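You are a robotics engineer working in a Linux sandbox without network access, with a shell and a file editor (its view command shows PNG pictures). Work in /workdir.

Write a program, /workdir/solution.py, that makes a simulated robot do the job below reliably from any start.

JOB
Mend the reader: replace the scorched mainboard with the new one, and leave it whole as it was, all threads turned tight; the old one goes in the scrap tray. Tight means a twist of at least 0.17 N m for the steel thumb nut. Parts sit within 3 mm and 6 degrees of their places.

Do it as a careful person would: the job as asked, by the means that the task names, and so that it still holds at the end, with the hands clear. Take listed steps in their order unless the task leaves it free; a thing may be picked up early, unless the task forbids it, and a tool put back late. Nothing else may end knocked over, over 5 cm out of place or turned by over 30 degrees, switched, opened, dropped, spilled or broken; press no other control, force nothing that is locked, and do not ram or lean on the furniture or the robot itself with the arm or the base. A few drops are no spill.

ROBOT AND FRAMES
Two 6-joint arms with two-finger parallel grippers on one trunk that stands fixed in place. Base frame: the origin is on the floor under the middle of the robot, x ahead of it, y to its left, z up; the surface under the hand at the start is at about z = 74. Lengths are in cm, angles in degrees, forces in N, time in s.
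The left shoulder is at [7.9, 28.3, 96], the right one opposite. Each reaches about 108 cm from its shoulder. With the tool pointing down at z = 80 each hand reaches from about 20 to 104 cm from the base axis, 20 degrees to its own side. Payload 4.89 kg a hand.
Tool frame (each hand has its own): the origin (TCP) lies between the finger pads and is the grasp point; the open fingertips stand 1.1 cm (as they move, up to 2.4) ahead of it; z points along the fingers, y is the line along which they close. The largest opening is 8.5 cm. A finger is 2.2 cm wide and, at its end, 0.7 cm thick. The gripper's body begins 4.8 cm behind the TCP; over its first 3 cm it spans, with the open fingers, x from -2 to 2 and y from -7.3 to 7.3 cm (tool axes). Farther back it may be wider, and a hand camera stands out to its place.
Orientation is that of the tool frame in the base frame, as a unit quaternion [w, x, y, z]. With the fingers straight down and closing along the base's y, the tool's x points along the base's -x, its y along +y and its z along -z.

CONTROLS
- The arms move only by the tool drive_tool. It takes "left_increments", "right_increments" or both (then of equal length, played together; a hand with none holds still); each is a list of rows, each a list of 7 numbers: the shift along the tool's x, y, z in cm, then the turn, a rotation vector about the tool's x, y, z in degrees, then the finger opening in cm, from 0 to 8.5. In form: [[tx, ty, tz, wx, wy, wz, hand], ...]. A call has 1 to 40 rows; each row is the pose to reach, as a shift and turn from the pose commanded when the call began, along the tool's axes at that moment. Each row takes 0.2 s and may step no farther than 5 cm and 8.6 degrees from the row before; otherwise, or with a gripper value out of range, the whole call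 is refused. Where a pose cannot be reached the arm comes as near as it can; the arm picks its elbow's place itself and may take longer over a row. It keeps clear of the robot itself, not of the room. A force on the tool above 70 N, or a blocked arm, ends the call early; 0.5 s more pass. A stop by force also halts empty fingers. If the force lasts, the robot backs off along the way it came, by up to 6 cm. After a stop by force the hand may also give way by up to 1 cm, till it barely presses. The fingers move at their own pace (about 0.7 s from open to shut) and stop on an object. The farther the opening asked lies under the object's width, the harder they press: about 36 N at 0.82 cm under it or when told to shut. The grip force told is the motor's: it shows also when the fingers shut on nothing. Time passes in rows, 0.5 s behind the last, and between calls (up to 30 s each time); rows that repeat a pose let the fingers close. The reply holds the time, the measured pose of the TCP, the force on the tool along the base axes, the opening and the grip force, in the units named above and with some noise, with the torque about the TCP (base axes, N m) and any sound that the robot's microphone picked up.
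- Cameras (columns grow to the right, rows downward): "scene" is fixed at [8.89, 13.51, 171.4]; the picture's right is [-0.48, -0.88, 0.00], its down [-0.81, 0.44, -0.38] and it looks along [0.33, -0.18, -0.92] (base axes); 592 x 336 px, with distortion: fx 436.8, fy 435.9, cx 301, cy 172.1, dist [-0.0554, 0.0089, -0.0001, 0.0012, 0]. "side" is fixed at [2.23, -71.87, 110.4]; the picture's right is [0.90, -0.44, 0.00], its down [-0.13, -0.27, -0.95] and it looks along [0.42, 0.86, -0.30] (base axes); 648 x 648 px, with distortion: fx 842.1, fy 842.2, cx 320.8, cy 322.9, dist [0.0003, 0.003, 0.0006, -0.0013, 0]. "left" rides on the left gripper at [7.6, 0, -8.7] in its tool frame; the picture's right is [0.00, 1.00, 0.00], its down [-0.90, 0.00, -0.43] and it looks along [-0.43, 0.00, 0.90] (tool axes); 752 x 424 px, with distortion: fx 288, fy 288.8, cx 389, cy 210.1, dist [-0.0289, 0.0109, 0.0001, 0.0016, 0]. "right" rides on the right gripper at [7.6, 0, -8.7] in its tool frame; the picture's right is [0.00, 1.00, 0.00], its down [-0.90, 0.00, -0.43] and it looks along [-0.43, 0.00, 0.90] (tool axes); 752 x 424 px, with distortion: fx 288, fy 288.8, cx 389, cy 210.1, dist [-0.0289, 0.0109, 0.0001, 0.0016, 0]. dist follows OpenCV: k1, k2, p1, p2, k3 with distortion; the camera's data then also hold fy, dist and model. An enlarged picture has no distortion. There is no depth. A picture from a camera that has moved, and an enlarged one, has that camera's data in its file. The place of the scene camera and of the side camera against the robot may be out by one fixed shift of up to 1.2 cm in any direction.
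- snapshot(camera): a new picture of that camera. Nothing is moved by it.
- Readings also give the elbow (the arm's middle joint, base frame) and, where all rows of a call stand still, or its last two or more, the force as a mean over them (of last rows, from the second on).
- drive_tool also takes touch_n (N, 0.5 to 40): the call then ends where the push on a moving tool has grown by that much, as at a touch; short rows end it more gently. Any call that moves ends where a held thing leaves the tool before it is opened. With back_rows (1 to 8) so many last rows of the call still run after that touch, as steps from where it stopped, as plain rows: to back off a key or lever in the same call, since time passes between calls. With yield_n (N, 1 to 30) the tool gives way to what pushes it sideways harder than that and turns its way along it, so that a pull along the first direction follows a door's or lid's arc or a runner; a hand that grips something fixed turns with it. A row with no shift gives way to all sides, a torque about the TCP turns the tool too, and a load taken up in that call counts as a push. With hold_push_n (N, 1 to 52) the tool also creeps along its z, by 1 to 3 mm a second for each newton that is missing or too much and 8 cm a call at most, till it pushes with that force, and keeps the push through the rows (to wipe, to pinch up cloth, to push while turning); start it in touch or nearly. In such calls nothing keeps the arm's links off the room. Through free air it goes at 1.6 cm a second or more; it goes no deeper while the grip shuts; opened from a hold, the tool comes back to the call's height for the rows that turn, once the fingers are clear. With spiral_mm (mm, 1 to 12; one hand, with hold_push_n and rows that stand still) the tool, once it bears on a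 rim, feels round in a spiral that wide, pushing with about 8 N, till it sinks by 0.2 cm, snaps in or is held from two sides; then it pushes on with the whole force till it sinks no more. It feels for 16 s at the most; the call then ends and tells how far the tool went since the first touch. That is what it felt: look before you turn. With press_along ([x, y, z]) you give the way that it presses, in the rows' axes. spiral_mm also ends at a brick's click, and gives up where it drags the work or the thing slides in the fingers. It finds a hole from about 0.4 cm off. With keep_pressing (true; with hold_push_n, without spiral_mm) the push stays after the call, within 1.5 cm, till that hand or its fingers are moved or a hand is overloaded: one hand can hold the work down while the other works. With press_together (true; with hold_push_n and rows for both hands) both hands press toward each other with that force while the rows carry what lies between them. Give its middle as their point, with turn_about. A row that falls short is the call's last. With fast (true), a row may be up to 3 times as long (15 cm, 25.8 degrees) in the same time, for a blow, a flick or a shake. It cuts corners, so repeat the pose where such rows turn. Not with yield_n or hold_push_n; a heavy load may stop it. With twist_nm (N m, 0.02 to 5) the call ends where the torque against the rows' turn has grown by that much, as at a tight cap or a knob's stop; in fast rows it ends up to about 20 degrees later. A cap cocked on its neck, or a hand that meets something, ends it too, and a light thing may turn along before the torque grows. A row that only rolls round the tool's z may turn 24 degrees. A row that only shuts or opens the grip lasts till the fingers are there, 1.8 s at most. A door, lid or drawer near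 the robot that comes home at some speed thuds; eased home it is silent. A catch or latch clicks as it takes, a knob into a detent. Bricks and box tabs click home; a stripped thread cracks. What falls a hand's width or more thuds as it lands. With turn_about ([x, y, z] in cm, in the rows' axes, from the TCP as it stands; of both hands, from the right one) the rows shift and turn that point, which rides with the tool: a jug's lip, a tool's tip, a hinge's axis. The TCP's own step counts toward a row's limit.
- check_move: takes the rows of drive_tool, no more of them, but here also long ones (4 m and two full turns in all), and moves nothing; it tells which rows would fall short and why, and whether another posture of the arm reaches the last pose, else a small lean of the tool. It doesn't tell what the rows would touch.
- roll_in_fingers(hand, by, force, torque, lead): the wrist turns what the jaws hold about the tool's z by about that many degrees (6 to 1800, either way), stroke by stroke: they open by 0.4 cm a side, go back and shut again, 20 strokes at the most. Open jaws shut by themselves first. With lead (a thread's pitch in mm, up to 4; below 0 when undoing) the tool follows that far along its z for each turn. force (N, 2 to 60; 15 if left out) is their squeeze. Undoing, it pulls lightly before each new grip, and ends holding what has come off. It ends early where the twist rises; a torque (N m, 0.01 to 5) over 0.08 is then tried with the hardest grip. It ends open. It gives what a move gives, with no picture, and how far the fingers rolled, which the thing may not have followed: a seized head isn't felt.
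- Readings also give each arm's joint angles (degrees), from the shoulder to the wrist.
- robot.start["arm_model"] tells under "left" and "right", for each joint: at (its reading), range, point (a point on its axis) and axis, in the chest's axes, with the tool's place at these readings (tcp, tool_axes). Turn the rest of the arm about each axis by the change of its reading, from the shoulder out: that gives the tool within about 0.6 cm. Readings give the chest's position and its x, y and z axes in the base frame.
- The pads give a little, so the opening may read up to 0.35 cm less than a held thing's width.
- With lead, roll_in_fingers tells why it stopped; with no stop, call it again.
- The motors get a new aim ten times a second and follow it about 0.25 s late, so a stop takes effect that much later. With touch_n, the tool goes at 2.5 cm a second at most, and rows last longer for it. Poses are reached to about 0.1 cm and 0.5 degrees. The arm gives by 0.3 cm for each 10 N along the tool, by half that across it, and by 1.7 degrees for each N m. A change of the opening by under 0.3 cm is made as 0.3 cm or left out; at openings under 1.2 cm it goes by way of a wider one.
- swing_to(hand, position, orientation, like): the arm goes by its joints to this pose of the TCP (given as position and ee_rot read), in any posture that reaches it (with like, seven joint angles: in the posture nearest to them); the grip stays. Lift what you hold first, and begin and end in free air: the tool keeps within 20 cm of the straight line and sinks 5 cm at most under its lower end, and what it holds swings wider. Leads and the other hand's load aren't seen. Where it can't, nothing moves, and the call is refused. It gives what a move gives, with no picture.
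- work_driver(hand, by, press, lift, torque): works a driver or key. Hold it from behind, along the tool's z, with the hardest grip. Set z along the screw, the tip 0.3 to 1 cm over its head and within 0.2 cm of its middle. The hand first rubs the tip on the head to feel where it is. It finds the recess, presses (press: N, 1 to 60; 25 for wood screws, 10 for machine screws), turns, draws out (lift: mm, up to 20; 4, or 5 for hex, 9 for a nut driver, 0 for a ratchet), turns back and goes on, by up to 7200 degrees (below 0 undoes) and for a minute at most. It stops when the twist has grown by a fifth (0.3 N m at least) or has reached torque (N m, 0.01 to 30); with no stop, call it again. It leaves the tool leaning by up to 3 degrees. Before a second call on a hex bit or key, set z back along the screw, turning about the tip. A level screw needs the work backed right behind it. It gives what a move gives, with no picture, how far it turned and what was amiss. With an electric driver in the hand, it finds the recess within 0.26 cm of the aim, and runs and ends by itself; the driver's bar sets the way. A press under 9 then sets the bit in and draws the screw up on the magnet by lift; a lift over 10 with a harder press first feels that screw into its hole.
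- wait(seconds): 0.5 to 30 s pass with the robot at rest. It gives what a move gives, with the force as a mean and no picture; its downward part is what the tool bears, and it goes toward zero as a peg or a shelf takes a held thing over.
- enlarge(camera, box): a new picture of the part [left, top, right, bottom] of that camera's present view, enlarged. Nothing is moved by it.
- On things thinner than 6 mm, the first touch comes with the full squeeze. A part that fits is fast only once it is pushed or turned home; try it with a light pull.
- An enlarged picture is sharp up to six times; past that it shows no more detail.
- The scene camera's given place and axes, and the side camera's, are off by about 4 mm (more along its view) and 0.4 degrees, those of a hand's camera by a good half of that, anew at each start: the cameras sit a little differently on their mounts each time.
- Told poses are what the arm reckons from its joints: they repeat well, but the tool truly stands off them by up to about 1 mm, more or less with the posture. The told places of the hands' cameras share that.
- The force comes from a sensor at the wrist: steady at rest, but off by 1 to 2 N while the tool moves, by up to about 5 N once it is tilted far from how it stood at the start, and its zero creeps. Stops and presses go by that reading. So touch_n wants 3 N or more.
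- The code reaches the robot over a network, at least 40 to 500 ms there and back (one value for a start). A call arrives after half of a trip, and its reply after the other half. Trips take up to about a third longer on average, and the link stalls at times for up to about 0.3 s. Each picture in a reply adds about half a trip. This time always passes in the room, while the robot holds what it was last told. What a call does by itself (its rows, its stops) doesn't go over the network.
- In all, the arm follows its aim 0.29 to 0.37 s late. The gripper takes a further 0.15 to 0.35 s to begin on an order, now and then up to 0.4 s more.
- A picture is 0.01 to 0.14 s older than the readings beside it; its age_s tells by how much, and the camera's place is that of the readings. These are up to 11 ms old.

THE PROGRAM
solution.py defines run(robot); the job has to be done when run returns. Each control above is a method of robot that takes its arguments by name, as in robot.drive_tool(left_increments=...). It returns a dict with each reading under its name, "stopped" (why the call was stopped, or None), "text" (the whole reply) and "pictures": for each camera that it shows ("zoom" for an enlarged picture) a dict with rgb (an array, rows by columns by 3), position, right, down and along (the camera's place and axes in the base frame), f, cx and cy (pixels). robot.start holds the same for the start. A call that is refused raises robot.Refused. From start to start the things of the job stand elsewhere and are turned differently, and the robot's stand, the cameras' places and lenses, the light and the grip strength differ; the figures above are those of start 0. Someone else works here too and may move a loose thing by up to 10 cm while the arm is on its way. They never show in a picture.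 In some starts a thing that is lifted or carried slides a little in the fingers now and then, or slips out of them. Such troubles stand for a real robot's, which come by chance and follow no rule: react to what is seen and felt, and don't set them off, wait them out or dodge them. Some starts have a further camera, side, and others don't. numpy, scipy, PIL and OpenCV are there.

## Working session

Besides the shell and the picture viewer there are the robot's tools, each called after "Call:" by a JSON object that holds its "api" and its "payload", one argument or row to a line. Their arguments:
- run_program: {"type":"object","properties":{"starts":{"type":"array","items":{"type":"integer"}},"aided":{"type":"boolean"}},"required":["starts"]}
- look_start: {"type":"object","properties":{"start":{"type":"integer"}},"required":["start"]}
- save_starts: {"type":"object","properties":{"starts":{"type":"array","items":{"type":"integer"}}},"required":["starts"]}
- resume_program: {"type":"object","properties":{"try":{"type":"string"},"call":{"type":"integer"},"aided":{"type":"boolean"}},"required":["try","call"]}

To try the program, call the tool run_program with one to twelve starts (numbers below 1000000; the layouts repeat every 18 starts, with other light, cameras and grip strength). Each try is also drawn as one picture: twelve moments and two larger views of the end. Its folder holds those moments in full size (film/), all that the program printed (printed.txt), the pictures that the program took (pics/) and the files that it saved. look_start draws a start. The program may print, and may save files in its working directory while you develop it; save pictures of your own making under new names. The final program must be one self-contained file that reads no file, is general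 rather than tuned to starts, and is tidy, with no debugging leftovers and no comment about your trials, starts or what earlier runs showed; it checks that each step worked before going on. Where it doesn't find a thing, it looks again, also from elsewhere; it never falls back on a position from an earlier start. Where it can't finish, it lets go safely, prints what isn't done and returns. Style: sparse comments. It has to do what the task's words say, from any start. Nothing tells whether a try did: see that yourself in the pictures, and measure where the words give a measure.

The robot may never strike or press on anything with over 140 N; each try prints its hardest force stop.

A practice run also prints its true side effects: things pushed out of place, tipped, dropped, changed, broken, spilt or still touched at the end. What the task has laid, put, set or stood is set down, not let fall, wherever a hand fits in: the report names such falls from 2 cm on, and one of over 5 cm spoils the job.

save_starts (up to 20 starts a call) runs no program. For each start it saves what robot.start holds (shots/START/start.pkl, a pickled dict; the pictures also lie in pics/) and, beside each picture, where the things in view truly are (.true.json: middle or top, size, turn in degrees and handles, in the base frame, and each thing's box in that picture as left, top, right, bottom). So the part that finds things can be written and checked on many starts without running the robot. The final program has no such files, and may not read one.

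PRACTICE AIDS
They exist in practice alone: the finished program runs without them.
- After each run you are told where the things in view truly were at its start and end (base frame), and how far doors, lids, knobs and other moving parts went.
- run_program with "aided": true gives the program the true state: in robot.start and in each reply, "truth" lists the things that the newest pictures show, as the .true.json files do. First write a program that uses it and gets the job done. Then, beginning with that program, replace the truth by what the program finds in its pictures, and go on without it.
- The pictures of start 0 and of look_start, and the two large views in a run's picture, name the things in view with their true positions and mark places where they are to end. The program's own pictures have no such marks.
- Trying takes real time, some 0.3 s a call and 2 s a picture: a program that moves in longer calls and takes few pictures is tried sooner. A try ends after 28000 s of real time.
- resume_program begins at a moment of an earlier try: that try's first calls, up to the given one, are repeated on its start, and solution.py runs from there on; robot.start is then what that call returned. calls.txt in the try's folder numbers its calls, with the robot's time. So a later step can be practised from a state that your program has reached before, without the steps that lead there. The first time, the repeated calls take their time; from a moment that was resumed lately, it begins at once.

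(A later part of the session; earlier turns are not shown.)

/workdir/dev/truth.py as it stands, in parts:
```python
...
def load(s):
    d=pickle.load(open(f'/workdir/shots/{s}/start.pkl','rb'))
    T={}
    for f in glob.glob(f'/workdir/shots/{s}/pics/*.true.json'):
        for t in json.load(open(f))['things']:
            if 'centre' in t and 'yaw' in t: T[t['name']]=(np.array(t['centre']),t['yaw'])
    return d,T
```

View /workdir/m.png

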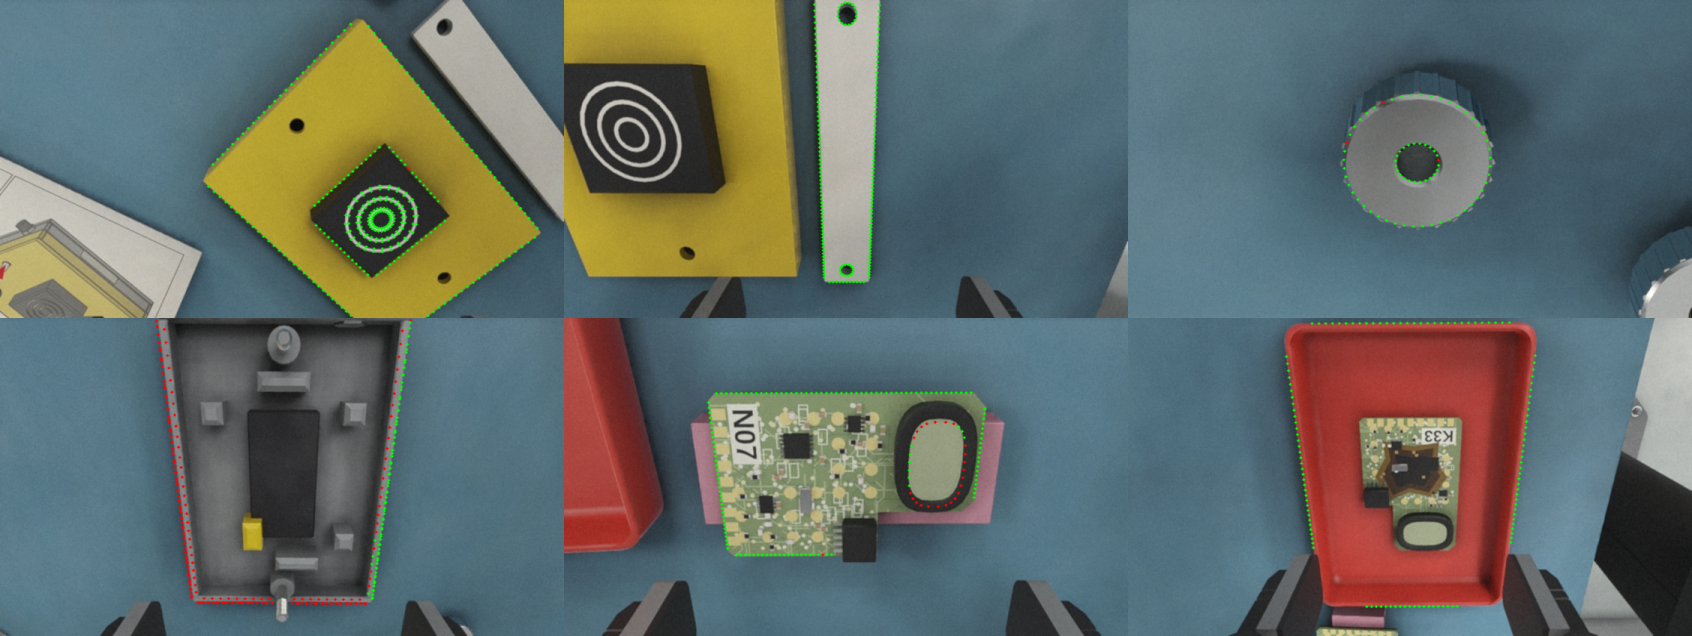

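```bash
cd /workdir; ls; ls dev; cat dev/p0_head.py dev/p1_vision.py dev/p2_parts.py
```

```text
dev
m.png
m_scene.png
mont.py
pics
runs
shots
solution.py
start0
summ.py
d008.pkl
d010.pkl
dl.npy
e1.py
e2.py
e3.py
e4.py
e5.py
e6.py
e7.py
e8.py
e9.py
geo.py
lib0.py
mount0.npy
p0_head.py
p1_vision.py
p2_parts.py
rec.py
rect.py
t1.py
truth.py
vt.py
"""Replace the scorched mainboard of the reader. Lengths in cm, angles in degrees."""
import cv2
import numpy as np
from scipy.ndimage import gaussian_filter1d, map_coordinates
from scipy.optimize import least_squares
from scipy.spatial.transform import Rotation

UP = np.array([0.0, 0.0, 1.0])


class Trouble(Exception):
    """A step that could not be done."""


# ---------------------------------------------------------------- poses

def frame(at=(0, 0, 0), yaw=0.0, rot=None):
    pose = np.eye(4)
    pose[:3, :3] = turn(UP * yaw) if rot is None else rot
    pose[:3, 3] = at
    return pose


def turn(vector):
    return Rotation.from_rotvec(vector, degrees=True).as_matrix()


def rotvec(rot):
    return Rotation.from_matrix(rot).as_rotvec(degrees=True)


def apply(pose, points):
    return np.asarray(points, float) @ pose[:3, :3].T + pose[:3, 3]


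def inverse(pose):
    return np.linalg.inv(pose)


def shifted(pose, by):
    return frame(pose[:3, 3] + by, rot=pose[:3, :3])


def raised(pose, by):
    return shifted(pose, UP * by)


def nudged(pose, change):
    return pose @ frame(change[:3], rot=turn(change[3:6]))


def heading(pose):
    return float(np.degrees(np.arctan2(pose[1, 0], pose[0, 0])))


def tilt(pose):
    return float(np.degrees(np.arccos(np.clip(abs(pose[2, 2]), 0, 1))))


def wrap(angle):
    return (angle + 180.0) % 360.0 - 180.0


def apart(a, b):
    return float(np.linalg.norm(a[:2, 3] - b[:2, 3]))


# ---------------------------------------------------------------- pictures

MAT_COLOUR = np.array([0.78, 1.05, 1.17]) * 110
BRIGHT = np.array([0.34, 0.33, 0.33])
YELLOW = np.array([0.5, 0.3, -0.8])
GREEN = np.array([-0.2, 1.2, -1.0])
WARM = np.array([1.2, 0.0, -0.8])
NEUTRAL = np.array([1.4, 0.0, -1.2])
RED = np.array([1.0, -0.5, -0.5])


def white_balance(rgb):
    pixels = rgb.reshape(-1, 3).astype(float)
    mat = pixels[pixels[:, 2] - pixels[:, 0] > 0.18 * pixels.mean(1)]
    return MAT_COLOUR / np.median(mat, 0) if len(mat) > 2000 else np.ones(3)


def ramp(value, low, high):
    return np.clip((value - low) / (high - low), 0, 1)


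def colour_classes(rgb):
    light = rgb.mean(-1)
    r, g, b = np.moveaxis(rgb / (light[..., None] + 4), -1, 0)
    yellow = ramp(g - b, 0.45, 0.65) * ramp(light, 30, 50)
    mat = ramp(b - r, 0.16, 0.28) * ramp(light, 35, 50) * ramp(light, 175, 155)
    neutral = ramp(abs(b - r), 0.24, 0.14) * ramp(abs(g - b), 0.2, 0.1)
    return {
        'mat': mat,
        'yellow': yellow,
        'red': ramp(r - g, 0.45, 0.7) * ramp(g - b, -0.12, -0.04),
        'green': ramp(g - b, 0.06, 0.16) * ramp(r - g, 0.22, 0.12) * (1 - yellow) * ramp(light, 55, 75),
        'dark': ramp(light, 85, 55) * ramp(abs(b - r), 0.4, 0.25),
        'white': neutral * ramp(light, 135, 165),
        'grey': neutral * ramp(light, 35, 55),
    }


def shaded(points, eye, pose, boxes):
    """Which points lie behind one of the boxes (given in pose), seen from the eye."""
    hidden = np.zeros(points.shape[:-1], bool)
    local = inverse(pose)
    start = apply(local, eye)
    ray = apply(local, points) - start
    ray[abs(ray) < 1e-9] = 1e-9
    for low, high in boxes:
        a, b = (np.array(low) - start) / ray, (np.array(high) - start) / ray
        enter, leave = np.minimum(a, b).max(-1), np.maximum(a, b).min(-1)
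        hidden |= (enter < leave) & (enter < 0.995) & (leave > 0)
    return hidden


class View:
    """A picture with its camera, and the things known to stand in the way."""

    def __init__(self, picture, gain, mount=np.zeros(6), screens=()):
        self.rgb = (picture['rgb'] * gain).astype(np.float32)
        axes = np.stack([picture['right'], picture['down'], picture['along']], 1)
        self.told = frame(picture['position'], rot=Rotation.from_matrix(axes).as_matrix())
        self.pose = nudged(self.told, mount)
        self.focus = np.array([picture['f'], picture.get('fy', picture['f'])])
        self.centre = np.array([picture['cx'], picture['cy']])
        self.dist = picture.get('dist', np.zeros(5))
        self.screens = list(screens)

    @property
    def eye(self):
        return self.pose[:3, 3]

    def project(self, points, pose=None):
        local = apply(inverse(self.pose if pose is None else pose), points)
        x, y = np.moveaxis(local[..., :2] / np.maximum(local[..., 2:], 0.1), -1, 0)
        k1, k2, p1, p2, k3 = self.dist
        r = np.minimum(x * x + y * y, 3.0)
        scale = 1 + r * (k1 + r * (k2 + r * k3))
        x, y = x * scale + 2 * p1 * x * y + p2 * (r + 2 * x * x), y * scale + p1 * (r + 2 * y * y) + 2 * p2 * x * y
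        return np.stack([x, y], -1) * self.focus + self.centre

    def sees(self, points):
        pixels = self.project(points)
        seen = ((pixels > 2) & (pixels < np.array(self.rgb.shape[1::-1]) - 3)).all(-1)
        for pose, boxes in self.screens:
            seen &= ~shaded(points, self.eye, pose, boxes)
        return seen

    def classes_at(self, points):
        """Colour classes at a grid of points, all zero where they are not seen."""
        pixels = self.project(points).astype(np.float32)
        step = np.median(np.linalg.norm(np.diff(pixels, axis=0), axis=-1)) if len(pixels) > 1 else 1.0
        source = cv2.GaussianBlur(self.rgb, (0, 0), np.clip(0.35 * step, 0.6, 4.0))
        seen = self.sees(points)
        found = colour_classes(cv2.remap(source, pixels[..., 0], pixels[..., 1], cv2.INTER_LINEAR))
        found['seen'] = seen
        return {name: (value * seen).astype(np.float32) for name, value in found.items()}


def plane_grid(centre, half, step, z):
    xs, ys = (c + np.arange(-h, h + step / 2, step) for c, h in zip(centre, np.broadcast_to(half, 2)))
    x, y = np.meshgrid(xs, ys, indexing='ij')
    return np.stack([x, y, np.full_like(x, z)], -1)


# ---------------------------------------------------------------- edges

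class Edge:
    """Points along a level outline that runs anticlockwise round its face.

    tint: the colour that the face has more of than its surround; wall: depth of the side below it
    (None leaves out the side that faces the camera); reach: how far off it can be told from others.
    """

    def __init__(self, corners, z, tint, wall=0.0, reach=2.0, spacing=0.3, trim=0.2, closed=True):
        corners = np.array(corners, float)
        ends = np.roll(corners, -1, 0)
        points, tangents = [], []
        for a, b in list(zip(corners, ends))[:None if closed else -1]:
            length = np.linalg.norm(b - a)
            count = max(1, int((length - 2 * trim) / spacing))
            for s in trim + (np.arange(count) + 0.5) / count * (length - 2 * trim):
                points.append([*(a + (b - a) * s / length), z])
                tangents.append([*((b - a) / length), 0.0])
        self.points, self.tangents = np.array(points), np.array(tangents)
        self.outward = np.cross(self.tangents, UP)
        self.tint, self.wall, self.reach = tint, wall, reach

    def visible(self, eye):
        facing = ((eye - self.points) * self.outward).sum(1) > 0
        if self.wall is None:
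            return self.points[~facing], self.tangents[~facing]
        return self.points - np.outer(facing, UP) * self.wall, self.tangents


def rectangle(hx, hy, cx=0.0, cy=0.0):
    return [(cx - hx, cy - hy), (cx + hx, cy - hy), (cx + hx, cy + hy), (cx - hx, cy + hy)]


def ring(radius, z, tint, centre=(0, 0), count=24, **options):
    angles = np.arange(count) * 2 * np.pi / count
    corners = np.stack([np.cos(angles), np.sin(angles)], 1) * radius / np.cos(np.pi / count) + centre
    return Edge(corners, z, tint, spacing=9.0, trim=0.0, **options)


def trace(view, shape, pose, reach):
    """Look across each visible edge point for the colour step that belongs to it."""
    eye = apply(inverse(pose), view.eye)
    found = []
    for edge in shape.edges:
        if edge.reach < reach:
            continue
        local, tangents = edge.visible(eye)
        keep = view.sees(apply(pose, local)) & ~shaded(local, eye, np.eye(4), shape.screens)
        if not keep.any():
            continue
        local, tangents = local[keep], tangents[keep]
        pixels = view.project(apply(pose, local))
        along = view.project(apply(pose, local + 0.01 * tangents)) - pixels
        along /= np.linalg.norm(along, axis=1, keepdims=True)
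        normal = np.stack([-along[:, 1], along[:, 0]], 1)
        scale = view.focus[0] / np.linalg.norm(local - eye, axis=1)
        span = max(3.0, reach * float(np.median(scale)))
        blur = max(1.0, span / 14)
        steps = np.arange(-np.ceil(span + 2), np.ceil(span + 2) + 0.1, 0.5)
        grid = (pixels[:, None, None] + normal[:, None, None] * steps[:, None, None]
                + along[:, None, None] * np.linspace(-2, 2, 5)[:, None])
        channel = view.rgb @ edge.tint.astype(np.float32)
        profile = map_coordinates(channel, [grid[..., 1], grid[..., 0]], order=1, mode='nearest').mean(-1)
        drop = -gaussian_filter1d(profile, 2 * blur, axis=1, order=1, mode='nearest') * 5 * blur
        peak = np.zeros_like(drop, bool)
        peak[:, 1:-1] = (drop[:, 1:-1] >= drop[:, :-2]) & (drop[:, 1:-1] > drop[:, 2:])
        merit = np.where(peak, np.sqrt(np.maximum(drop, 0)) * np.exp(-0.5 * (steps / span) ** 2), 0)
        best = np.clip(merit.argmax(1), 1, len(steps) - 2)
        before, top, after = (drop[np.arange(len(best)), best + k] for k in (-1, 0, 1))
        offset = steps[best] + 0.25 * (before - after) / np.minimum(before - 2 * top + after, -1e-6)
        weight = ramp(top, 3, 12) * (merit.max(1) > 0)
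        found.append(np.column_stack([local, pixels + normal * np.nan_to_num(offset)[:, None], normal, scale, weight]))
    return np.vstack(found) if found else np.zeros((0, 9))


def misfit(view, marks, pose, camera=None):
    """Distance, in cm at the part, between traced edges and the model's."""
    pixels = view.project(apply(pose, marks[:, :3]), camera)
    return ((pixels - marks[:, 3:5]) * marks[:, 5:7]).sum(1) / marks[:, 7]


def robust(error, weight, scale):
    return weight * np.sign(error) * np.sqrt(np.log1p((error / scale) ** 2))


def support(view, shape, pose):
    """The share of the visible edge points that the picture bears out, and their number."""
    marks = trace(view, shape, pose, 0.08)
    if len(marks) < 12:
        return 0.0, len(marks)
    near = abs(misfit(view, marks, pose)) < np.maximum(0.045, 1.0 / marks[:, 7])
    return float((near & (marks[:, 8] > 0.4)).mean()), len(marks)


LEVEL = (9, 9, 1e-4, 1e-3, 1e-3, 90)
LOOSE = (9, 9, 2.0, 10, 10, 90)


def refine(views, shape, guess, freedom=LEVEL, reach=0.9):
    """Fit a part's edges; freedom is how far each of the six pose numbers may stray."""
    freedom = np.array(freedom, float)
    pivot = frame(UP * shape.face)
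    x = np.zeros(6)

    def posed(values):
        return nudged(guess @ pivot, values * freedom) @ inverse(pivot)

    for span in [r for r in (1.5, 0.9, 0.5, 0.3) if r <= reach] + [0.2, 0.12, 0.08]:
        marks = [trace(view, shape, posed(x), span) for view in views]
        if sum(len(m) for m in marks) < 12:
            return posed(x), 0.0
        scale = max(0.015, span / 5)

        def errors(values):
            pose = posed(values)
            parts = [robust(misfit(view, m, pose), m[:, 8], scale) for view, m in zip(views, marks)]
            return np.concatenate(parts + [values * 3])

        x = least_squares(errors, x, x_scale='jac', max_nfev=25).x
    shares = np.array([support(view, shape, posed(x)) for view in views])
    return posed(x), float(shares[:, 0] @ shares[:, 1] / max(shares[:, 1].sum(), 1))


def fit_mount(views, shape, guess):
    """Find how a hand camera really sits, from views of one part lying level at a known height."""
    spread = np.array([9, 9, 90, 0.3, 0.3, 0.3, 0.3, 0.3, 0.3])
    x = np.zeros(9)
    for span in (0.9, 0.5, 0.2, 0.12, 0.08):
        marks = [trace(view, shape, guess @ frame([*x[:2], 0], x[2]), span) for view in views]

        def errors(values):
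            pose = guess @ frame([*values[:2], 0], values[2])
            parts = [robust(misfit(view, m, pose, nudged(view.told, values[3:])), m[:, 8], max(0.015, span / 5))
                     for view, m in zip(views, marks)]
            return np.concatenate(parts + [values / spread * 2])

        x = least_squares(errors, x, x_scale='jac', max_nfev=25).x
        for view in views:
            view.pose = nudged(view.told, x[3:])
    pose = guess @ frame([*x[:2], 0], x[2])
    return x[3:], pose, min(support(view, shape, pose)[0] for view in views)


def search(view, shape, centre, radius, z, count=3):
    """Places near the centre where the colours match a part lying level with its foot at z."""
    step = shape.grain if np.max(radius) < 25 else 1.5 * shape.grain
    half = int(np.ceil(shape.radius / step)) + 5
    grid = plane_grid(centre[:2], np.array(radius) + half * step, step, z + shape.face)
    classes = view.classes_at(grid)
    local = plane_grid((0, 0), half * step, step, 0.0)
    best, yaws = np.full(grid.shape[:2], -9.0), np.zeros(grid.shape[:2])
    for yaw in np.arange(0, shape.period, 6.0):
        x, y, _ = np.moveaxis(local @ turn(UP * yaw), -1, 0)
        score = 0
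        for name, weight, region in shape.patches:
            mask = region(x, y).astype(np.float32)
            score = score + weight * cv2.filter2D(classes[name], -1, mask / mask.sum(), borderType=cv2.BORDER_CONSTANT)
        yaws[score > best] = yaw
        best = np.maximum(best, score)
    best, yaws, grid = (a[half:-half, half:-half] for a in (best, yaws, grid))
    places = []
    for _ in range(count):
        at = np.unravel_index(best.argmax(), best.shape)
        places.append((frame([*grid[at][:2], z], yaws[at]), float(best[at])))
        best[np.linalg.norm(grid - grid[at], axis=-1) < 0.7 * shape.radius] = -9
    return places


# ---------------------------------------------------------------- the parts (origin under the middle)

def within(hx, hy, cx=0.0, cy=0.0):
    return lambda x, y: (abs(x - cx) <= hx) & (abs(y - cy) <= hy)


def band(hx, hy, width):
    return lambda x, y: within(hx + width, hy + width)(x, y) & ~within(hx, hy)(x, y)


def disc(inner, outer):
    return lambda x, y: (np.hypot(x, y) >= inner) & (np.hypot(x, y) <= outer)


def oval(hx, hy, centre, count=28):
    angles = np.arange(count) * 2 * np.pi / count
    unit = np.stack([np.cos(angles), np.sin(angles)], 1)
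    return np.sign(unit) * abs(unit) ** (2 / 3) * (hx, hy) + centre


class Shape:
    def __init__(self, half, face, edges, patches, period, grain=0.25, screens=()):
        self.half = np.array(half, float)
        self.boxes = [((-half[0], -half[1], 0.0), half)]
        self.face, self.edges, self.patches = face, edges, patches
        self.period, self.grain, self.screens = period, grain, screens
        self.radius = float(np.hypot(*half[:2]))


STUDS = (-6.1, 6.1)
STUD_TOP = 5.4
STUD_BOXES = [((x - 0.45, -0.45, 2.7), (x + 0.45, 0.45, STUD_TOP + 0.1)) for x in STUDS]

COVER = Shape(
    (7.5, 5.5, 3.6), 2.0,
    [Edge(rectangle(7.5, 5.5), 2.0, YELLOW, wall=2.0, spacing=0.4),
     Edge(rectangle(2.4, 2.6), 3.45, -YELLOW, wall=1.45)]
    + [ring(r + side * 0.09, 3.6, BRIGHT * side, reach=0.2) for r in (0.56, 1.15, 1.74) for side in (-1, 1)],
    [('yellow', 0.55, band(4.4, 3.4, 1.8)), ('yellow', -0.3, within(2, 2)), ('dark', 0.15, within(2, 2)),
     ('yellow', -0.4, band(7.7, 5.7, 1.2)), ('mat', 0.3, band(7.9, 5.9, 1.0))],
    180, 0.3, [((-2.3, -2.5, 2.0), (2.3, 2.5, 3.3))])

HOUSING = Shape(
    (7.5, 5.5, STUD_TOP), 2.0,
    [Edge(rectangle(7.5, 5.5), 2.0, WARM, wall=None),
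     Edge(rectangle(7.5, 5.5), 2.0, BRIGHT, reach=0.2, spacing=0.5),
     Edge(rectangle(7.2, 5.2), 2.0, -BRIGHT, reach=0.3, spacing=0.5)],
    [('grey', 0.55, band(6.0, 4.0, 1.3)), ('mat', -0.4, within(7.3, 5.3)), ('mat', 0.45, band(7.8, 5.8, 1.2))],
    180, 0.3, STUD_BOXES)

BAR = Shape(
    (6.9, 1.3, 0.8), 0.8,
    [Edge(rectangle(6.9, 1.3), 0.8, BRIGHT, wall=None, spacing=0.2),
     Edge(rectangle(6.9, 1.3), 0.8, WARM, wall=0.8, reach=0.0, spacing=0.2)]
    + [ring(0.38, 0.8, -BRIGHT, (x, 0), 16, reach=0.3) for x in STUDS],
    [('white', 1.0, within(6.7, 1.1)), ('white', -0.8, band(7.1, 1.6, 1.0))],
    180, 0.2)

SPEAKER = (-2.75, -0.7)
BOARD = Shape(
    (4.2, 2.8, 1.05), 0.4,
    [Edge([(0.5, 2.8), (4.0, 2.8)][::-1], 0.4, GREEN, closed=False, trim=0.0, spacing=0.15),
     Edge([(4.2, -2.6), (4.2, 2.6)], 0.4, GREEN, closed=False, trim=0.0, spacing=0.15),
     Edge([(-3.8, -2.8), (4.0, -2.8)], 0.4, GREEN, closed=False, trim=0.0, spacing=0.15),
     Edge([(-4.2, 0.7), (-4.2, -2.4)], 0.4, GREEN, closed=False, trim=0.0, spacing=0.15),
     Edge(oval(0.85, 1.38, SPEAKER), 1.0, BRIGHT, trim=0.0, spacing=0.2, reach=0.9)],
    [('green', 0.6, lambda x, y: within(2.4, 2.6, 1.7)(x, y) & ~within(2.2, 1.9, 0.9)(x, y)),
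     ('green', 0.15, within(0.6, 1.1, *SPEAKER)), ('green', -0.5, band(4.4, 3.0, 0.8)),
     ('green', -0.15, within(1.4, 0.6, -2.7, 2.1)),
     ('dark', 0.3, lambda x, y: within(1.25, 1.8, *SPEAKER)(x, y) & ~within(0.85, 1.3, *SPEAKER)(x, y))],
    360, 0.2, [((-4.0, -2.5, 0.4), (-1.5, 1.1, 0.9)), ((-1.0, 1.45, 0.4), (0.2, 2.8, 1.05))])

NUT = Shape(
    (1.2, 1.2, 1.5), 1.5,
    [ring(1.17, 1.42, BRIGHT, count=48), ring(0.345, 1.42, -BRIGHT, reach=0.3)],
    [('grey', 1.0, disc(0.45, 1.1)), ('grey', -0.8, disc(1.45, 2.0))],
    1, 0.12)

TRAY = Shape(
    (8.0, 5.75, 2.6), 2.6,
    [Edge(rectangle(8.0, 5.75), 2.6, RED, wall=None, trim=1.2)],
    [('red', 1.0, band(5.5, 3.6, 1.9)), ('red', -0.8, band(8.3, 6.0, 1.2))],
    180, 0.3)
```

```bash
cd /workdir; cat dev/vt.py dev/t1.py dev/lib0.py dev/rec.py dev/truth.py dev/geo.py; cat mont.py
```

```text
import pickle
exec(open('/workdir/dev/p0_head.py').read()+open('/workdir/dev/p1_vision.py').read()+open('/workdir/dev/p2_parts.py').read())
def tip(gap): return float(np.interp(gap,[0,2.4,4,5.6,7,8.5],[2.4,2.4,2.26,2.0,1.65,1.12]))
def fingers(gap):
    e=tip(gap); h=gap/2
    b=[((-3.8,-4.5,-20),(3.8,4.5,-4.8))]
    for lo,hi,z0,z1,w in ((h-0.05,h+1.6,e-4,e+0.08,1.25),(min(h,1.2),7.5,-6,e-3.4,2.1)):
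        b+=[((-w,lo,z0),(w,hi,z1)),((-w,-hi,z0),(w,-lo,z1))]
    return b
def mk(d,gain,mount=np.zeros(6)):
    return View(d['pic'],gain,mount,[(frame(d['p'],rot=d['R']),fingers(d['gap']))])
def draw(view,shape,pose,scale=1):
    im=np.clip(view.rgb,0,255).astype('u1').copy()
    m=trace(view,shape,pose,0.08); e=misfit(view,m,pose); px=view.project(apply(pose,m[:,:3]))
    for p,ee,w,s in zip(px,e,m[:,8],m[:,7]):
        cv2.circle(im,(int(p[0]*16),int(p[1]*16)),20,(0,255,0) if abs(ee)<max(0.045,1/s) and w>0.4 else (255,0,0),-1,cv2.LINE_AA,4)
    return cv2.resize(im,(int(752*scale),int(424*scale)),interpolation=cv2.INTER_AREA)
def sheet(ims,cols,name='/workdir/m.png'):
    ims=list(ims)
    while len(ims)%cols: ims.append(ims[0]*0)
    cv2.imwrite(name,np.vstack([np.hstack(ims[i:i+cols]) for i in range(0,len(ims),cols)])[...,::-1])
def diag(views,shape,pose):
    import copy
    for i,ed in enumerate(shape.edges):
        s=copy.copy(shape); e2=copy.copy(ed); e2.reach=9; s.edges=[e2]; out=[]
        for v in views:
            m=trace(v,s,pose,0.12)
            if len(m): 
                e=-misfit(v,m,pose); ok=m[:,8]>0.4
                if ok.sum()>3: out.append('%+.3f/%.3f(%d/%d)'%(np.median(e[ok]),1.48*np.median(abs(e[ok]-np.median(e[ok]))),ok.sum(),len(m)))
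        print('  edge',i,' '.join(out))
def ps(p): return '%s yaw %.2f tilt %.2f'%(p[:3,3].round(3),heading(p),tilt(p))
from vt import *
import time
D=pickle.load(open('d008.pkl','rb'))
gain=white_balance(pickle.load(open('../shots/0/start.pkl','rb'))['pictures']['left']['rgb']); print(gain)
V=[mk(d,gain) for d in D[:6]]
t=time.time(); mount,pose,q=fit_mount(V,COVER,frame([48.2,38.2,74],-90)); print(mount.round(3),ps(pose),q,time.time()-t); np.save('mount0.npy',mount)
diag(V,COVER,pose)
ims=[draw(V[5],COVER,pose,0.75)]
for name,sh,idx,g in (('bar',BAR,(6,7,8),frame([40,40,74],-90)),('nut',NUT,(9,10,11),frame([34,30,74])),('housing',HOUSING,(26,27,29,30),frame([39.6,15.2,74],-116)),('board',BOARD,(18,19,21),frame([40,-5.5,75.4],-93)),('tray',TRAY,(25,),frame([36,-20.3,74],-90))):
    V=[mk(D[i],gain,mount) for i in idx]
    t=time.time(); pose,q=refine(V,sh,g,reach=0.3); print(name,ps(pose),q,time.time()-t)
    p2,q=refine(V,sh,g,LOOSE,reach=0.3); print('   loose',ps(p2),q)
    diag(V,sh,pose); ims.append(draw(V[0],sh,pose,0.75))
sheet(ims,3)
import numpy as np, cv2, pickle
from scipy.spatial.transform import Rotation as Rot

def down(yaw):
    return Rot.from_euler('z', yaw, degrees=True).as_matrix() @ np.diag([-1., 1., -1.])

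class Arm:
    def __init__(s, robot, name):
        s.robot, s.name = robot, name
        s.take(robot.start)
        s.grip = min(8.5, s.gap)
    def take(s, r):
        n = s.name
        s.r = r
        if n + '_position' in r:
            s.p = np.array(r[n + '_position'], float)
            q = r[n + '_ee_rot']
            s.R = Rot.from_quat([q[1], q[2], q[3], q[0]]).as_matrix()
            s.gap = r[n + '_finger_gap']; s.F = np.array(r[n + '_force']); s.T = np.array(r[n + '_torque'])
        return r
    def rows(s, p, R, grip, step, turn=8):
        d = s.R.T @ (np.array(p, float) - s.p)
        w = Rot.from_matrix(s.R.T @ R).as_rotvec(degrees=True)
        n = max(1, int(np.ceil(max(np.linalg.norm(d) / step, np.linalg.norm(w) / turn))))
        return [[*map(float, d * k / n), *map(float, w * k / n), float(grip)] for k in range(1, n + 1)]
    def drive(s, rows, **kw):
        return s.take(s.robot.drive_tool(**{s.name + '_increments': rows}, **kw))
    def go(s, p, R=None, grip=None, step=4, **kw):
        if R is None: R = s.R
        if grip is not None: s.grip = grip
        r = s.drive(s.rows(p, R, s.grip, step), **kw)
        s.log('go')
        return r
    def set(s, g):
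        s.grip = g
        r = s.drive([[0, 0, 0, 0, 0, 0, g]]); s.log('grip'); return r
    def log(s, tag):
        r = s.r
        yaw = np.degrees(np.arctan2(-s.R[0, 1], s.R[1, 1]))
        extra = [l[:60] for l in r['text'].split('\n') if not l.startswith(('left', 'right', 'chest', 'clock', 'stop'))]
        print(tag, r.get('clock'), s.p, 'yaw %.1f' % yaw, 'gap', s.gap, 'gf', r.get(s.name + '_grasp_force'), 'F', s.F, 'T', s.T, (r['stopped'] or '')[:70], extra or '')
    def snap(s):
        return s.robot.snapshot(camera=s.name)
def th(r, name):
    return [t for t in r['truth'] if t['name'] == name and 'centre' in t]
def show(r, *names):
    for t in r.get('truth', []):
        if not names or any(n in t['name'] for n in names): print('   T', t['name'], t.get('centre'), t.get('size'), t.get('yaw'), t.get('tilt'), t.get('foot_top_z'))

def roll(A, deg, dz, grip, **kw):
    n = int(np.ceil(abs(deg) / 23.5))
    rows = [[0, 0, dz * k / n, 0, 0, deg * k / n, grip] for k in range(1, n + 1)]
    A.grip = grip
    r = A.drive(rows, **kw); A.log('roll %d' % deg); return r
def proj(pic, P):
    d = np.array(P, float) - pic['position']
    z = d @ pic['along']
    return np.stack([pic['cx'] + pic['f'] * (d @ pic['right']) / z, pic['cy'] + pic['f'] * (d @ pic['down']) / z], -1)
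def zoom(A, P, size):
    pic = A.snap()['pictures'][A.name]
    u, v = proj(pic, P)
    h = size / 2 * pic['f'] / np.linalg.norm(np.array(P) - pic['position'])
    w = h * 752 / 424
    box = [int(max(0, u - w)), int(max(0, v - h)), int(min(752, u + w)), int(min(424, v + h))]
    return A.robot.enlarge(camera=A.name, box=box)
D = []
def rec(A, tag, P, size):
    A.take(A.robot.wait(seconds=0.5))
    cam = A.p + A.R @ [7.6, 0, -8.7]
    pic = dict(position=cam, right=A.R @ [0, 1, 0], down=A.R @ [-0.9026, 0, -0.4305], along=A.R @ [-0.4305, 0, 0.9026], f=288, cx=389, cy=210)
    u, v = proj(pic, P)
    h = size / 2 * pic['f'] / ((np.array(P) - cam) @ pic['along'])
    w = h * 752 / 424
    box = [int(max(0, u - w)), int(max(0, v - h)), int(min(752, u + w)), int(min(424, v + h))]
    r = A.robot.enlarge(camera=A.name, box=box)
    D.append(dict(tag=tag, pic=r['pictures']['zoom'], p=A.p, R=A.R, gap=A.gap, truth=r.get('truth'), box=box))
import json,glob,pickle,numpy as np
def load(s):
    d=pickle.load(open(f'/workdir/shots/{s}/start.pkl','rb'))
    T={}
    for f in glob.glob(f'/workdir/shots/{s}/pics/*.true.json'):
        for t in json.load(open(f))['things']:
            if 'centre' in t and 'yaw' in t: T[t['name']]=(np.array(t['centre']),t['yaw'])
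    return d,T
import numpy as np, cv2, pickle
from scipy.spatial.transform import Rotation as Rot
from scipy.optimize import least_squares
def Rz(a): return Rot.from_euler('z',a,degrees=True).as_matrix()
def cam(pic,delta):
    C=np.stack([pic['right'],pic['down'],pic['along']],1)
    C=Rot.from_matrix(C).as_matrix()
    return np.array(pic['position'])+C@delta[:3], C@Rot.from_rotvec(delta[3:],degrees=True).as_matrix()
def project(pic,P,delta=np.zeros(6)):
    p,C=cam(pic,delta); d=(np.asarray(P,float)-p)@C
    return np.stack([pic['cx']+pic['f']*d[...,0]/d[...,2],pic['cy']+pic['f']*d[...,1]/d[...,2]],-1)
def rect(pic,c,yaw,z,hx,hy,res,delta=np.zeros(6),grid=True):
    X,Y=np.meshgrid(np.arange(-hx,hx,res),np.arange(hy,-hy,-res))
    P=np.stack([X,Y,0*X],-1)@Rz(yaw).T+[c[0],c[1],z]
    uv=project(pic,P,delta).astype('f')
    im=cv2.remap(pic['rgb'],uv[...,0],uv[...,1],cv2.INTER_CUBIC)
    if grid:
        for x in range(-int(hx),int(hx)+1):
            for y in range(-int(hy),int(hy)+1):
                cv2.drawMarker(im,(int(round((x+hx)/res)),int(round((hy-y)/res))),(255,0,0) if x or y else (255,0,255),cv2.MARKER_CROSS,7 if x and y else 13,1)
    return im
import sys,glob
from PIL import Image
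def mont(fs,out='m.png',cols=2,scale=1.0):
    ims=[Image.open(f).convert('RGB') for f in fs]
    ims=[i.resize((int(i.width*scale),int(i.height*scale)),Image.LANCZOS) for i in ims]
    rows=[ims[i:i+cols] for i in range(0,len(ims),cols)]
    W=max(sum(i.width for i in r) for r in rows); H=sum(max(i.height for i in r) for r in rows)
    M=Image.new('RGB',(W,H)); y=0
    for r in rows:
        x=0
        for i in r: M.paste(i,(x,y)); x+=i.width
        y+=max(i.height for i in r)
    M.save(out)
if __name__=='__main__':
    mont(sys.argv[3:],cols=int(sys.argv[1]),scale=float(sys.argv[2]))
```

```bash
cd /workdir; python mont.py 2 0.8 start0/pics/000_scene.png start0/pics/000_side.png start0/pics/000_left.png start0/pics/000_right.png; cat start0/pics/000_scene.json; cat shots/0/pics/*scene*.true.json | head -c 3000; ls runs; cd dev; python -c "
import pickle
D=pickle.load(open('d008.pkl','rb'))
for i,d in enumerate(D): print(i,d['tag'],d['p'],d['gap'],d['box'],round(d['pic']['f']))
D=pickle.load(open('d010.pkl','rb'))
for i,d in enumerate(D): print(i,d['tag'],d['p'],d['gap'],d['box'],round(d['pic']['f']))
print(D[0]['truth'])
"
```

```text
{"position": [8.89, 13.51, 171.4], "right": [-0.4778, -0.8784, 0.0], "down": [-0.8124, 0.4419, -0.3804], "along": [0.3341, -0.1818, -0.9248], "f": 436.8, "cx": 301.0, "cy": 172.1, "fy": 435.9, "dist": [-0.0554, 0.0089, -0.0001, 0.0012, 0], "model": "radial", "age_s": 0.028}{"time_s": 0.0, "things": [{"name": "reader housing", "centre": [39.4, 14.5, 76.7], "size": [16.3, 11.0, 5.4], "yaw": -117.0, "tilt": 0, "foot_top_z": [74.0, 79.4], "box": [199, 200, 271, 249]}, {"name": "mainboard", "centre": [40.0, -5.5, 75.9], "size": [5.6, 8.4, 1.0], "yaw": -3.0, "tilt": 0, "foot_top_z": [75.4, 76.4], "box": [293, 165, 331, 199]}, {"name": "yellow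 cover", "centre": [39.7, 15.1, 77.8], "size": [15.0, 11.0, 3.6], "yaw": -117.0, "tilt": 0, "foot_top_z": [76.0, 79.6], "box": [195, 196, 265, 247]}, {"name": "steel thumb nut", "centre": [42.5, 20.6, 78.8], "size": [2.4, 2.4, 1.5], "yaw": -117.0, "tilt": 0, "foot_top_z": [78.0, 79.5], "box": [196, 213, 208, 225]}, {"name": "steel thumb nut", "centre": [37.0, 9.7, 78.8], "size": [2.4, 2.4, 1.5], "yaw": -117.0, "tilt": 0, "foot_top_z": [78.0, 79.5], "box": [252, 212, 263, 224]}, {"name": "scrap tray", "top": [36.0, -20.3, 74.4], "size": [14.8, 10.4], "yaw": -90.0}, {"name": "spare rest", "centre": [40.0, -5.5, 74.7], "size": [10.0, 3.6, 1.4], "yaw": -93.0, "tilt": 0, "foot_top_z": [74.0, 75.4], "box": [288, 168, 333, 199]}, {"name": "leaflet", "centre": [72.7, 16.3, 87.3], "size": [42.0, 19.3, 26.5], "yaw": -74.0, "tilt": 0, "foot_top_z": [74.0, 100.5], "box": [39, -5, 261, 194]}, {"name": "scrap tray", "centre": [36.0, -20.3, 75.3], "size": [16.0, 11.5, 2.6], "yaw": -90.0, "tilt": 0, "foot_top_z": [74.0, 76.6], "box": [333, 135, 414, 204]}]}002_start0
003_start0
004_start0
005_start0
006_start0
007_start0
008_start0
009_start0
010_start0
011_start0
0 cover [52.03 33.04 84.1 ] 8.48 [185, 58, 592, 288] 519
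1 cover [50.08 31.02 83.97] 8.48 [182, 60, 591, 290] 519
2 cover [51.98 32.94 84.02] 8.48 [185, 60, 593, 290] 519
3 cover [49.99 35.07 84.  ] 8.48 [183, 58, 592, 289] 516
4 cover [48.21 33.99 83.98] 8.48 [183, 58, 593, 289] 516
5 cover [50.04 32.94 91.97] 8.53 [230, 76, 550, 257] 662
6 bar [39.94 43.97 81.02] 8.48 [132, 6, 641, 293] 414
7 bar [44.   40.05 81.01] 8.48 [132, 4, 643, 293] 411
8 bar [41.98 36.57 81.02] 8.48 [134, 5, 644, 293] 413
9 nut [34.46 29.15 79.51] 8.48 [300, 170, 478, 270] 1209
10 nut [35.05 30.01 79.5 ] 8.53 [299, 168, 478, 269] 1197
11 nut [33.93 30.98 79.49] 8.48 [298, 170, 477, 270] 1205
12 housing [40.92 17.86 84.98] 8.48 [161, 26, 616, 283] 463
13 housing [37.37 17.16 84.99] 8.48 [162, 26, 617, 283] 463
14 housing [40.84 17.89 84.98] 8.53 [160, 26, 615, 283] 463
15 housing [42.33 13.94 85.01] 8.48 [161, 26, 615, 282] 465
16 housing [38.31 12.47 85.01] 8.48 [160, 25, 615, 282] 463
17 housing [42.22 13.87 85.  ] 8.48 [162, 27, 617, 283] 465
18 new [42.09 -5.54 80.92] 8.48 [213, 94, 561, 290] 611
19 new [39.91 -7.58 81.11] 8.48 [216, 94, 560, 288] 618
20 new [42.06 -5.57 80.97] 8.48 [214, 94, 562, 290] 611
21 new [40.03 -3.48 80.95] 8.48 [213, 95, 560, 291] 611
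22 pre [39.31 14.7  77.35] 7.0 [180, 151, 595, 385] 509
23 held [39.33 14.69 77.34] 5.6 [181, 152, 595, 385] 512
24 held [39.27 14.7  83.23] 5.6 [178, 153, 595, 388] 507
25 tray [ 35.99 -20.3   86.02] 6.52 [170, 64, 607, 310] 485
26 empty [40.9  17.85 84.91] 8.53 [161, 26, 618, 284] 461
27 empty [37.33 17.16 85.05] 8.53 [162, 26, 616, 282] 465
28 empty [40.86 17.86 84.98] 8.53 [160, 26, 616, 283] 463
29 empty [42.37 13.92 85.01] 8.53 [161, 26, 616, 282] 465
30 empty [38.29 12.55 84.96] 8.53 [160, 26, 616, 283] 463
31 empty [42.27 13.91 84.97] 8.53 [161, 26, 616, 283] 463
0 barheld [40.   40.02 84.01] 2.6 [93, 93, 685, 424] 359
1 barin [39.55 15.2  86.03] 3.6 [190, 87, 587, 310] 536
2 coverheld [50.95 38.24 85.99] 4.8 [92, 92, 685, 424] 358
3 coveron [39.61 15.19 85.98] 6.24 [178, 86, 597, 322] 505
4 nutheld [36.9   9.68 82.52] 2.32 [290, 204, 488, 315] 1086
[{'name': 'reader housing', 'centre': [39.3, 14.6, 76.7], 'size': [16.3, 11.0, 5.4], 'yaw': -116.0, 'tilt': 0, 'foot_top_z': [74.0, 79.4]}, {'name': 'mainboard', 'centre': [39.5, 15.2, 76.1], 'size': [5.6, 8.4, 1.0], 'yaw': -26.0, 'tilt': 0, 'foot_top_z': [75.6, 76.6]}, {'name': 'white clamp bar', 'centre': [39.9, 40.0, 81.8], 'size': [13.8, 2.6, 0.8], 'yaw': -90.0, 'tilt': 0, 'foot_top_z': [81.4, 82.2]}, {'name': 'yellow cover', 'centre': [50.9, 38.2, 75.8], 'size': [15.0, 11.0, 3.6], 'yaw': -90.0, 'tilt': 0, 'foot_top_z': [74.0, 77.6]}, {'name': 'steel thumb nut', 'centre': [39.8, 30.0, 74.7], 'size': [2.4, 2.4, 1.5], 'yaw': -180.0, 'tilt': 0, 'foot_top_z': [74.0, 75.5]}, {'name': 'steel thumb nut', 'centre': [34.0, 30.0, 74.7], 'size': [2.4, 2.4, 1.5], 'yaw': 15.0, 'tilt': 0, 'foot_top_z': [74.0, 75.5]}, {'name': 'scorched mainboard', 'centre': [36.0, -19.6, 74.9], 'size': [5.6, 8.4, 1.0], 'yaw': 0.0, 'tilt': 0, 'foot_top_z':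 [74.4, 75.4]}, {'name': 'scrap tray', 'top': [36.0, -20.3, 74.4], 'size': [14.8, 10.4], 'yaw': -90.0}, {'name': 'spare rest', 'centre': [40.0, -5.5, 74.7], 'size': [10.0, 3.6, 1.4], 'yaw': -93.0, 'tilt': 0, 'foot_top_z': [74.0, 75.4]}, {'name': 'leaflet', 'centre': [72.7, 16.3, 87.3], 'size': [42.0, 19.3, 26.5], 'yaw': -74.0, 'tilt': 0, 'foot_top_z': [74.0, 100.5]}, {'name': 'scrap tray', 'centre': [36.0, -20.3, 75.3], 'size': [16.0, 11.5, 2.6], 'yaw': -90.0, 'tilt': 0, 'foot_top_z': [74.0, 76.6]}]
```

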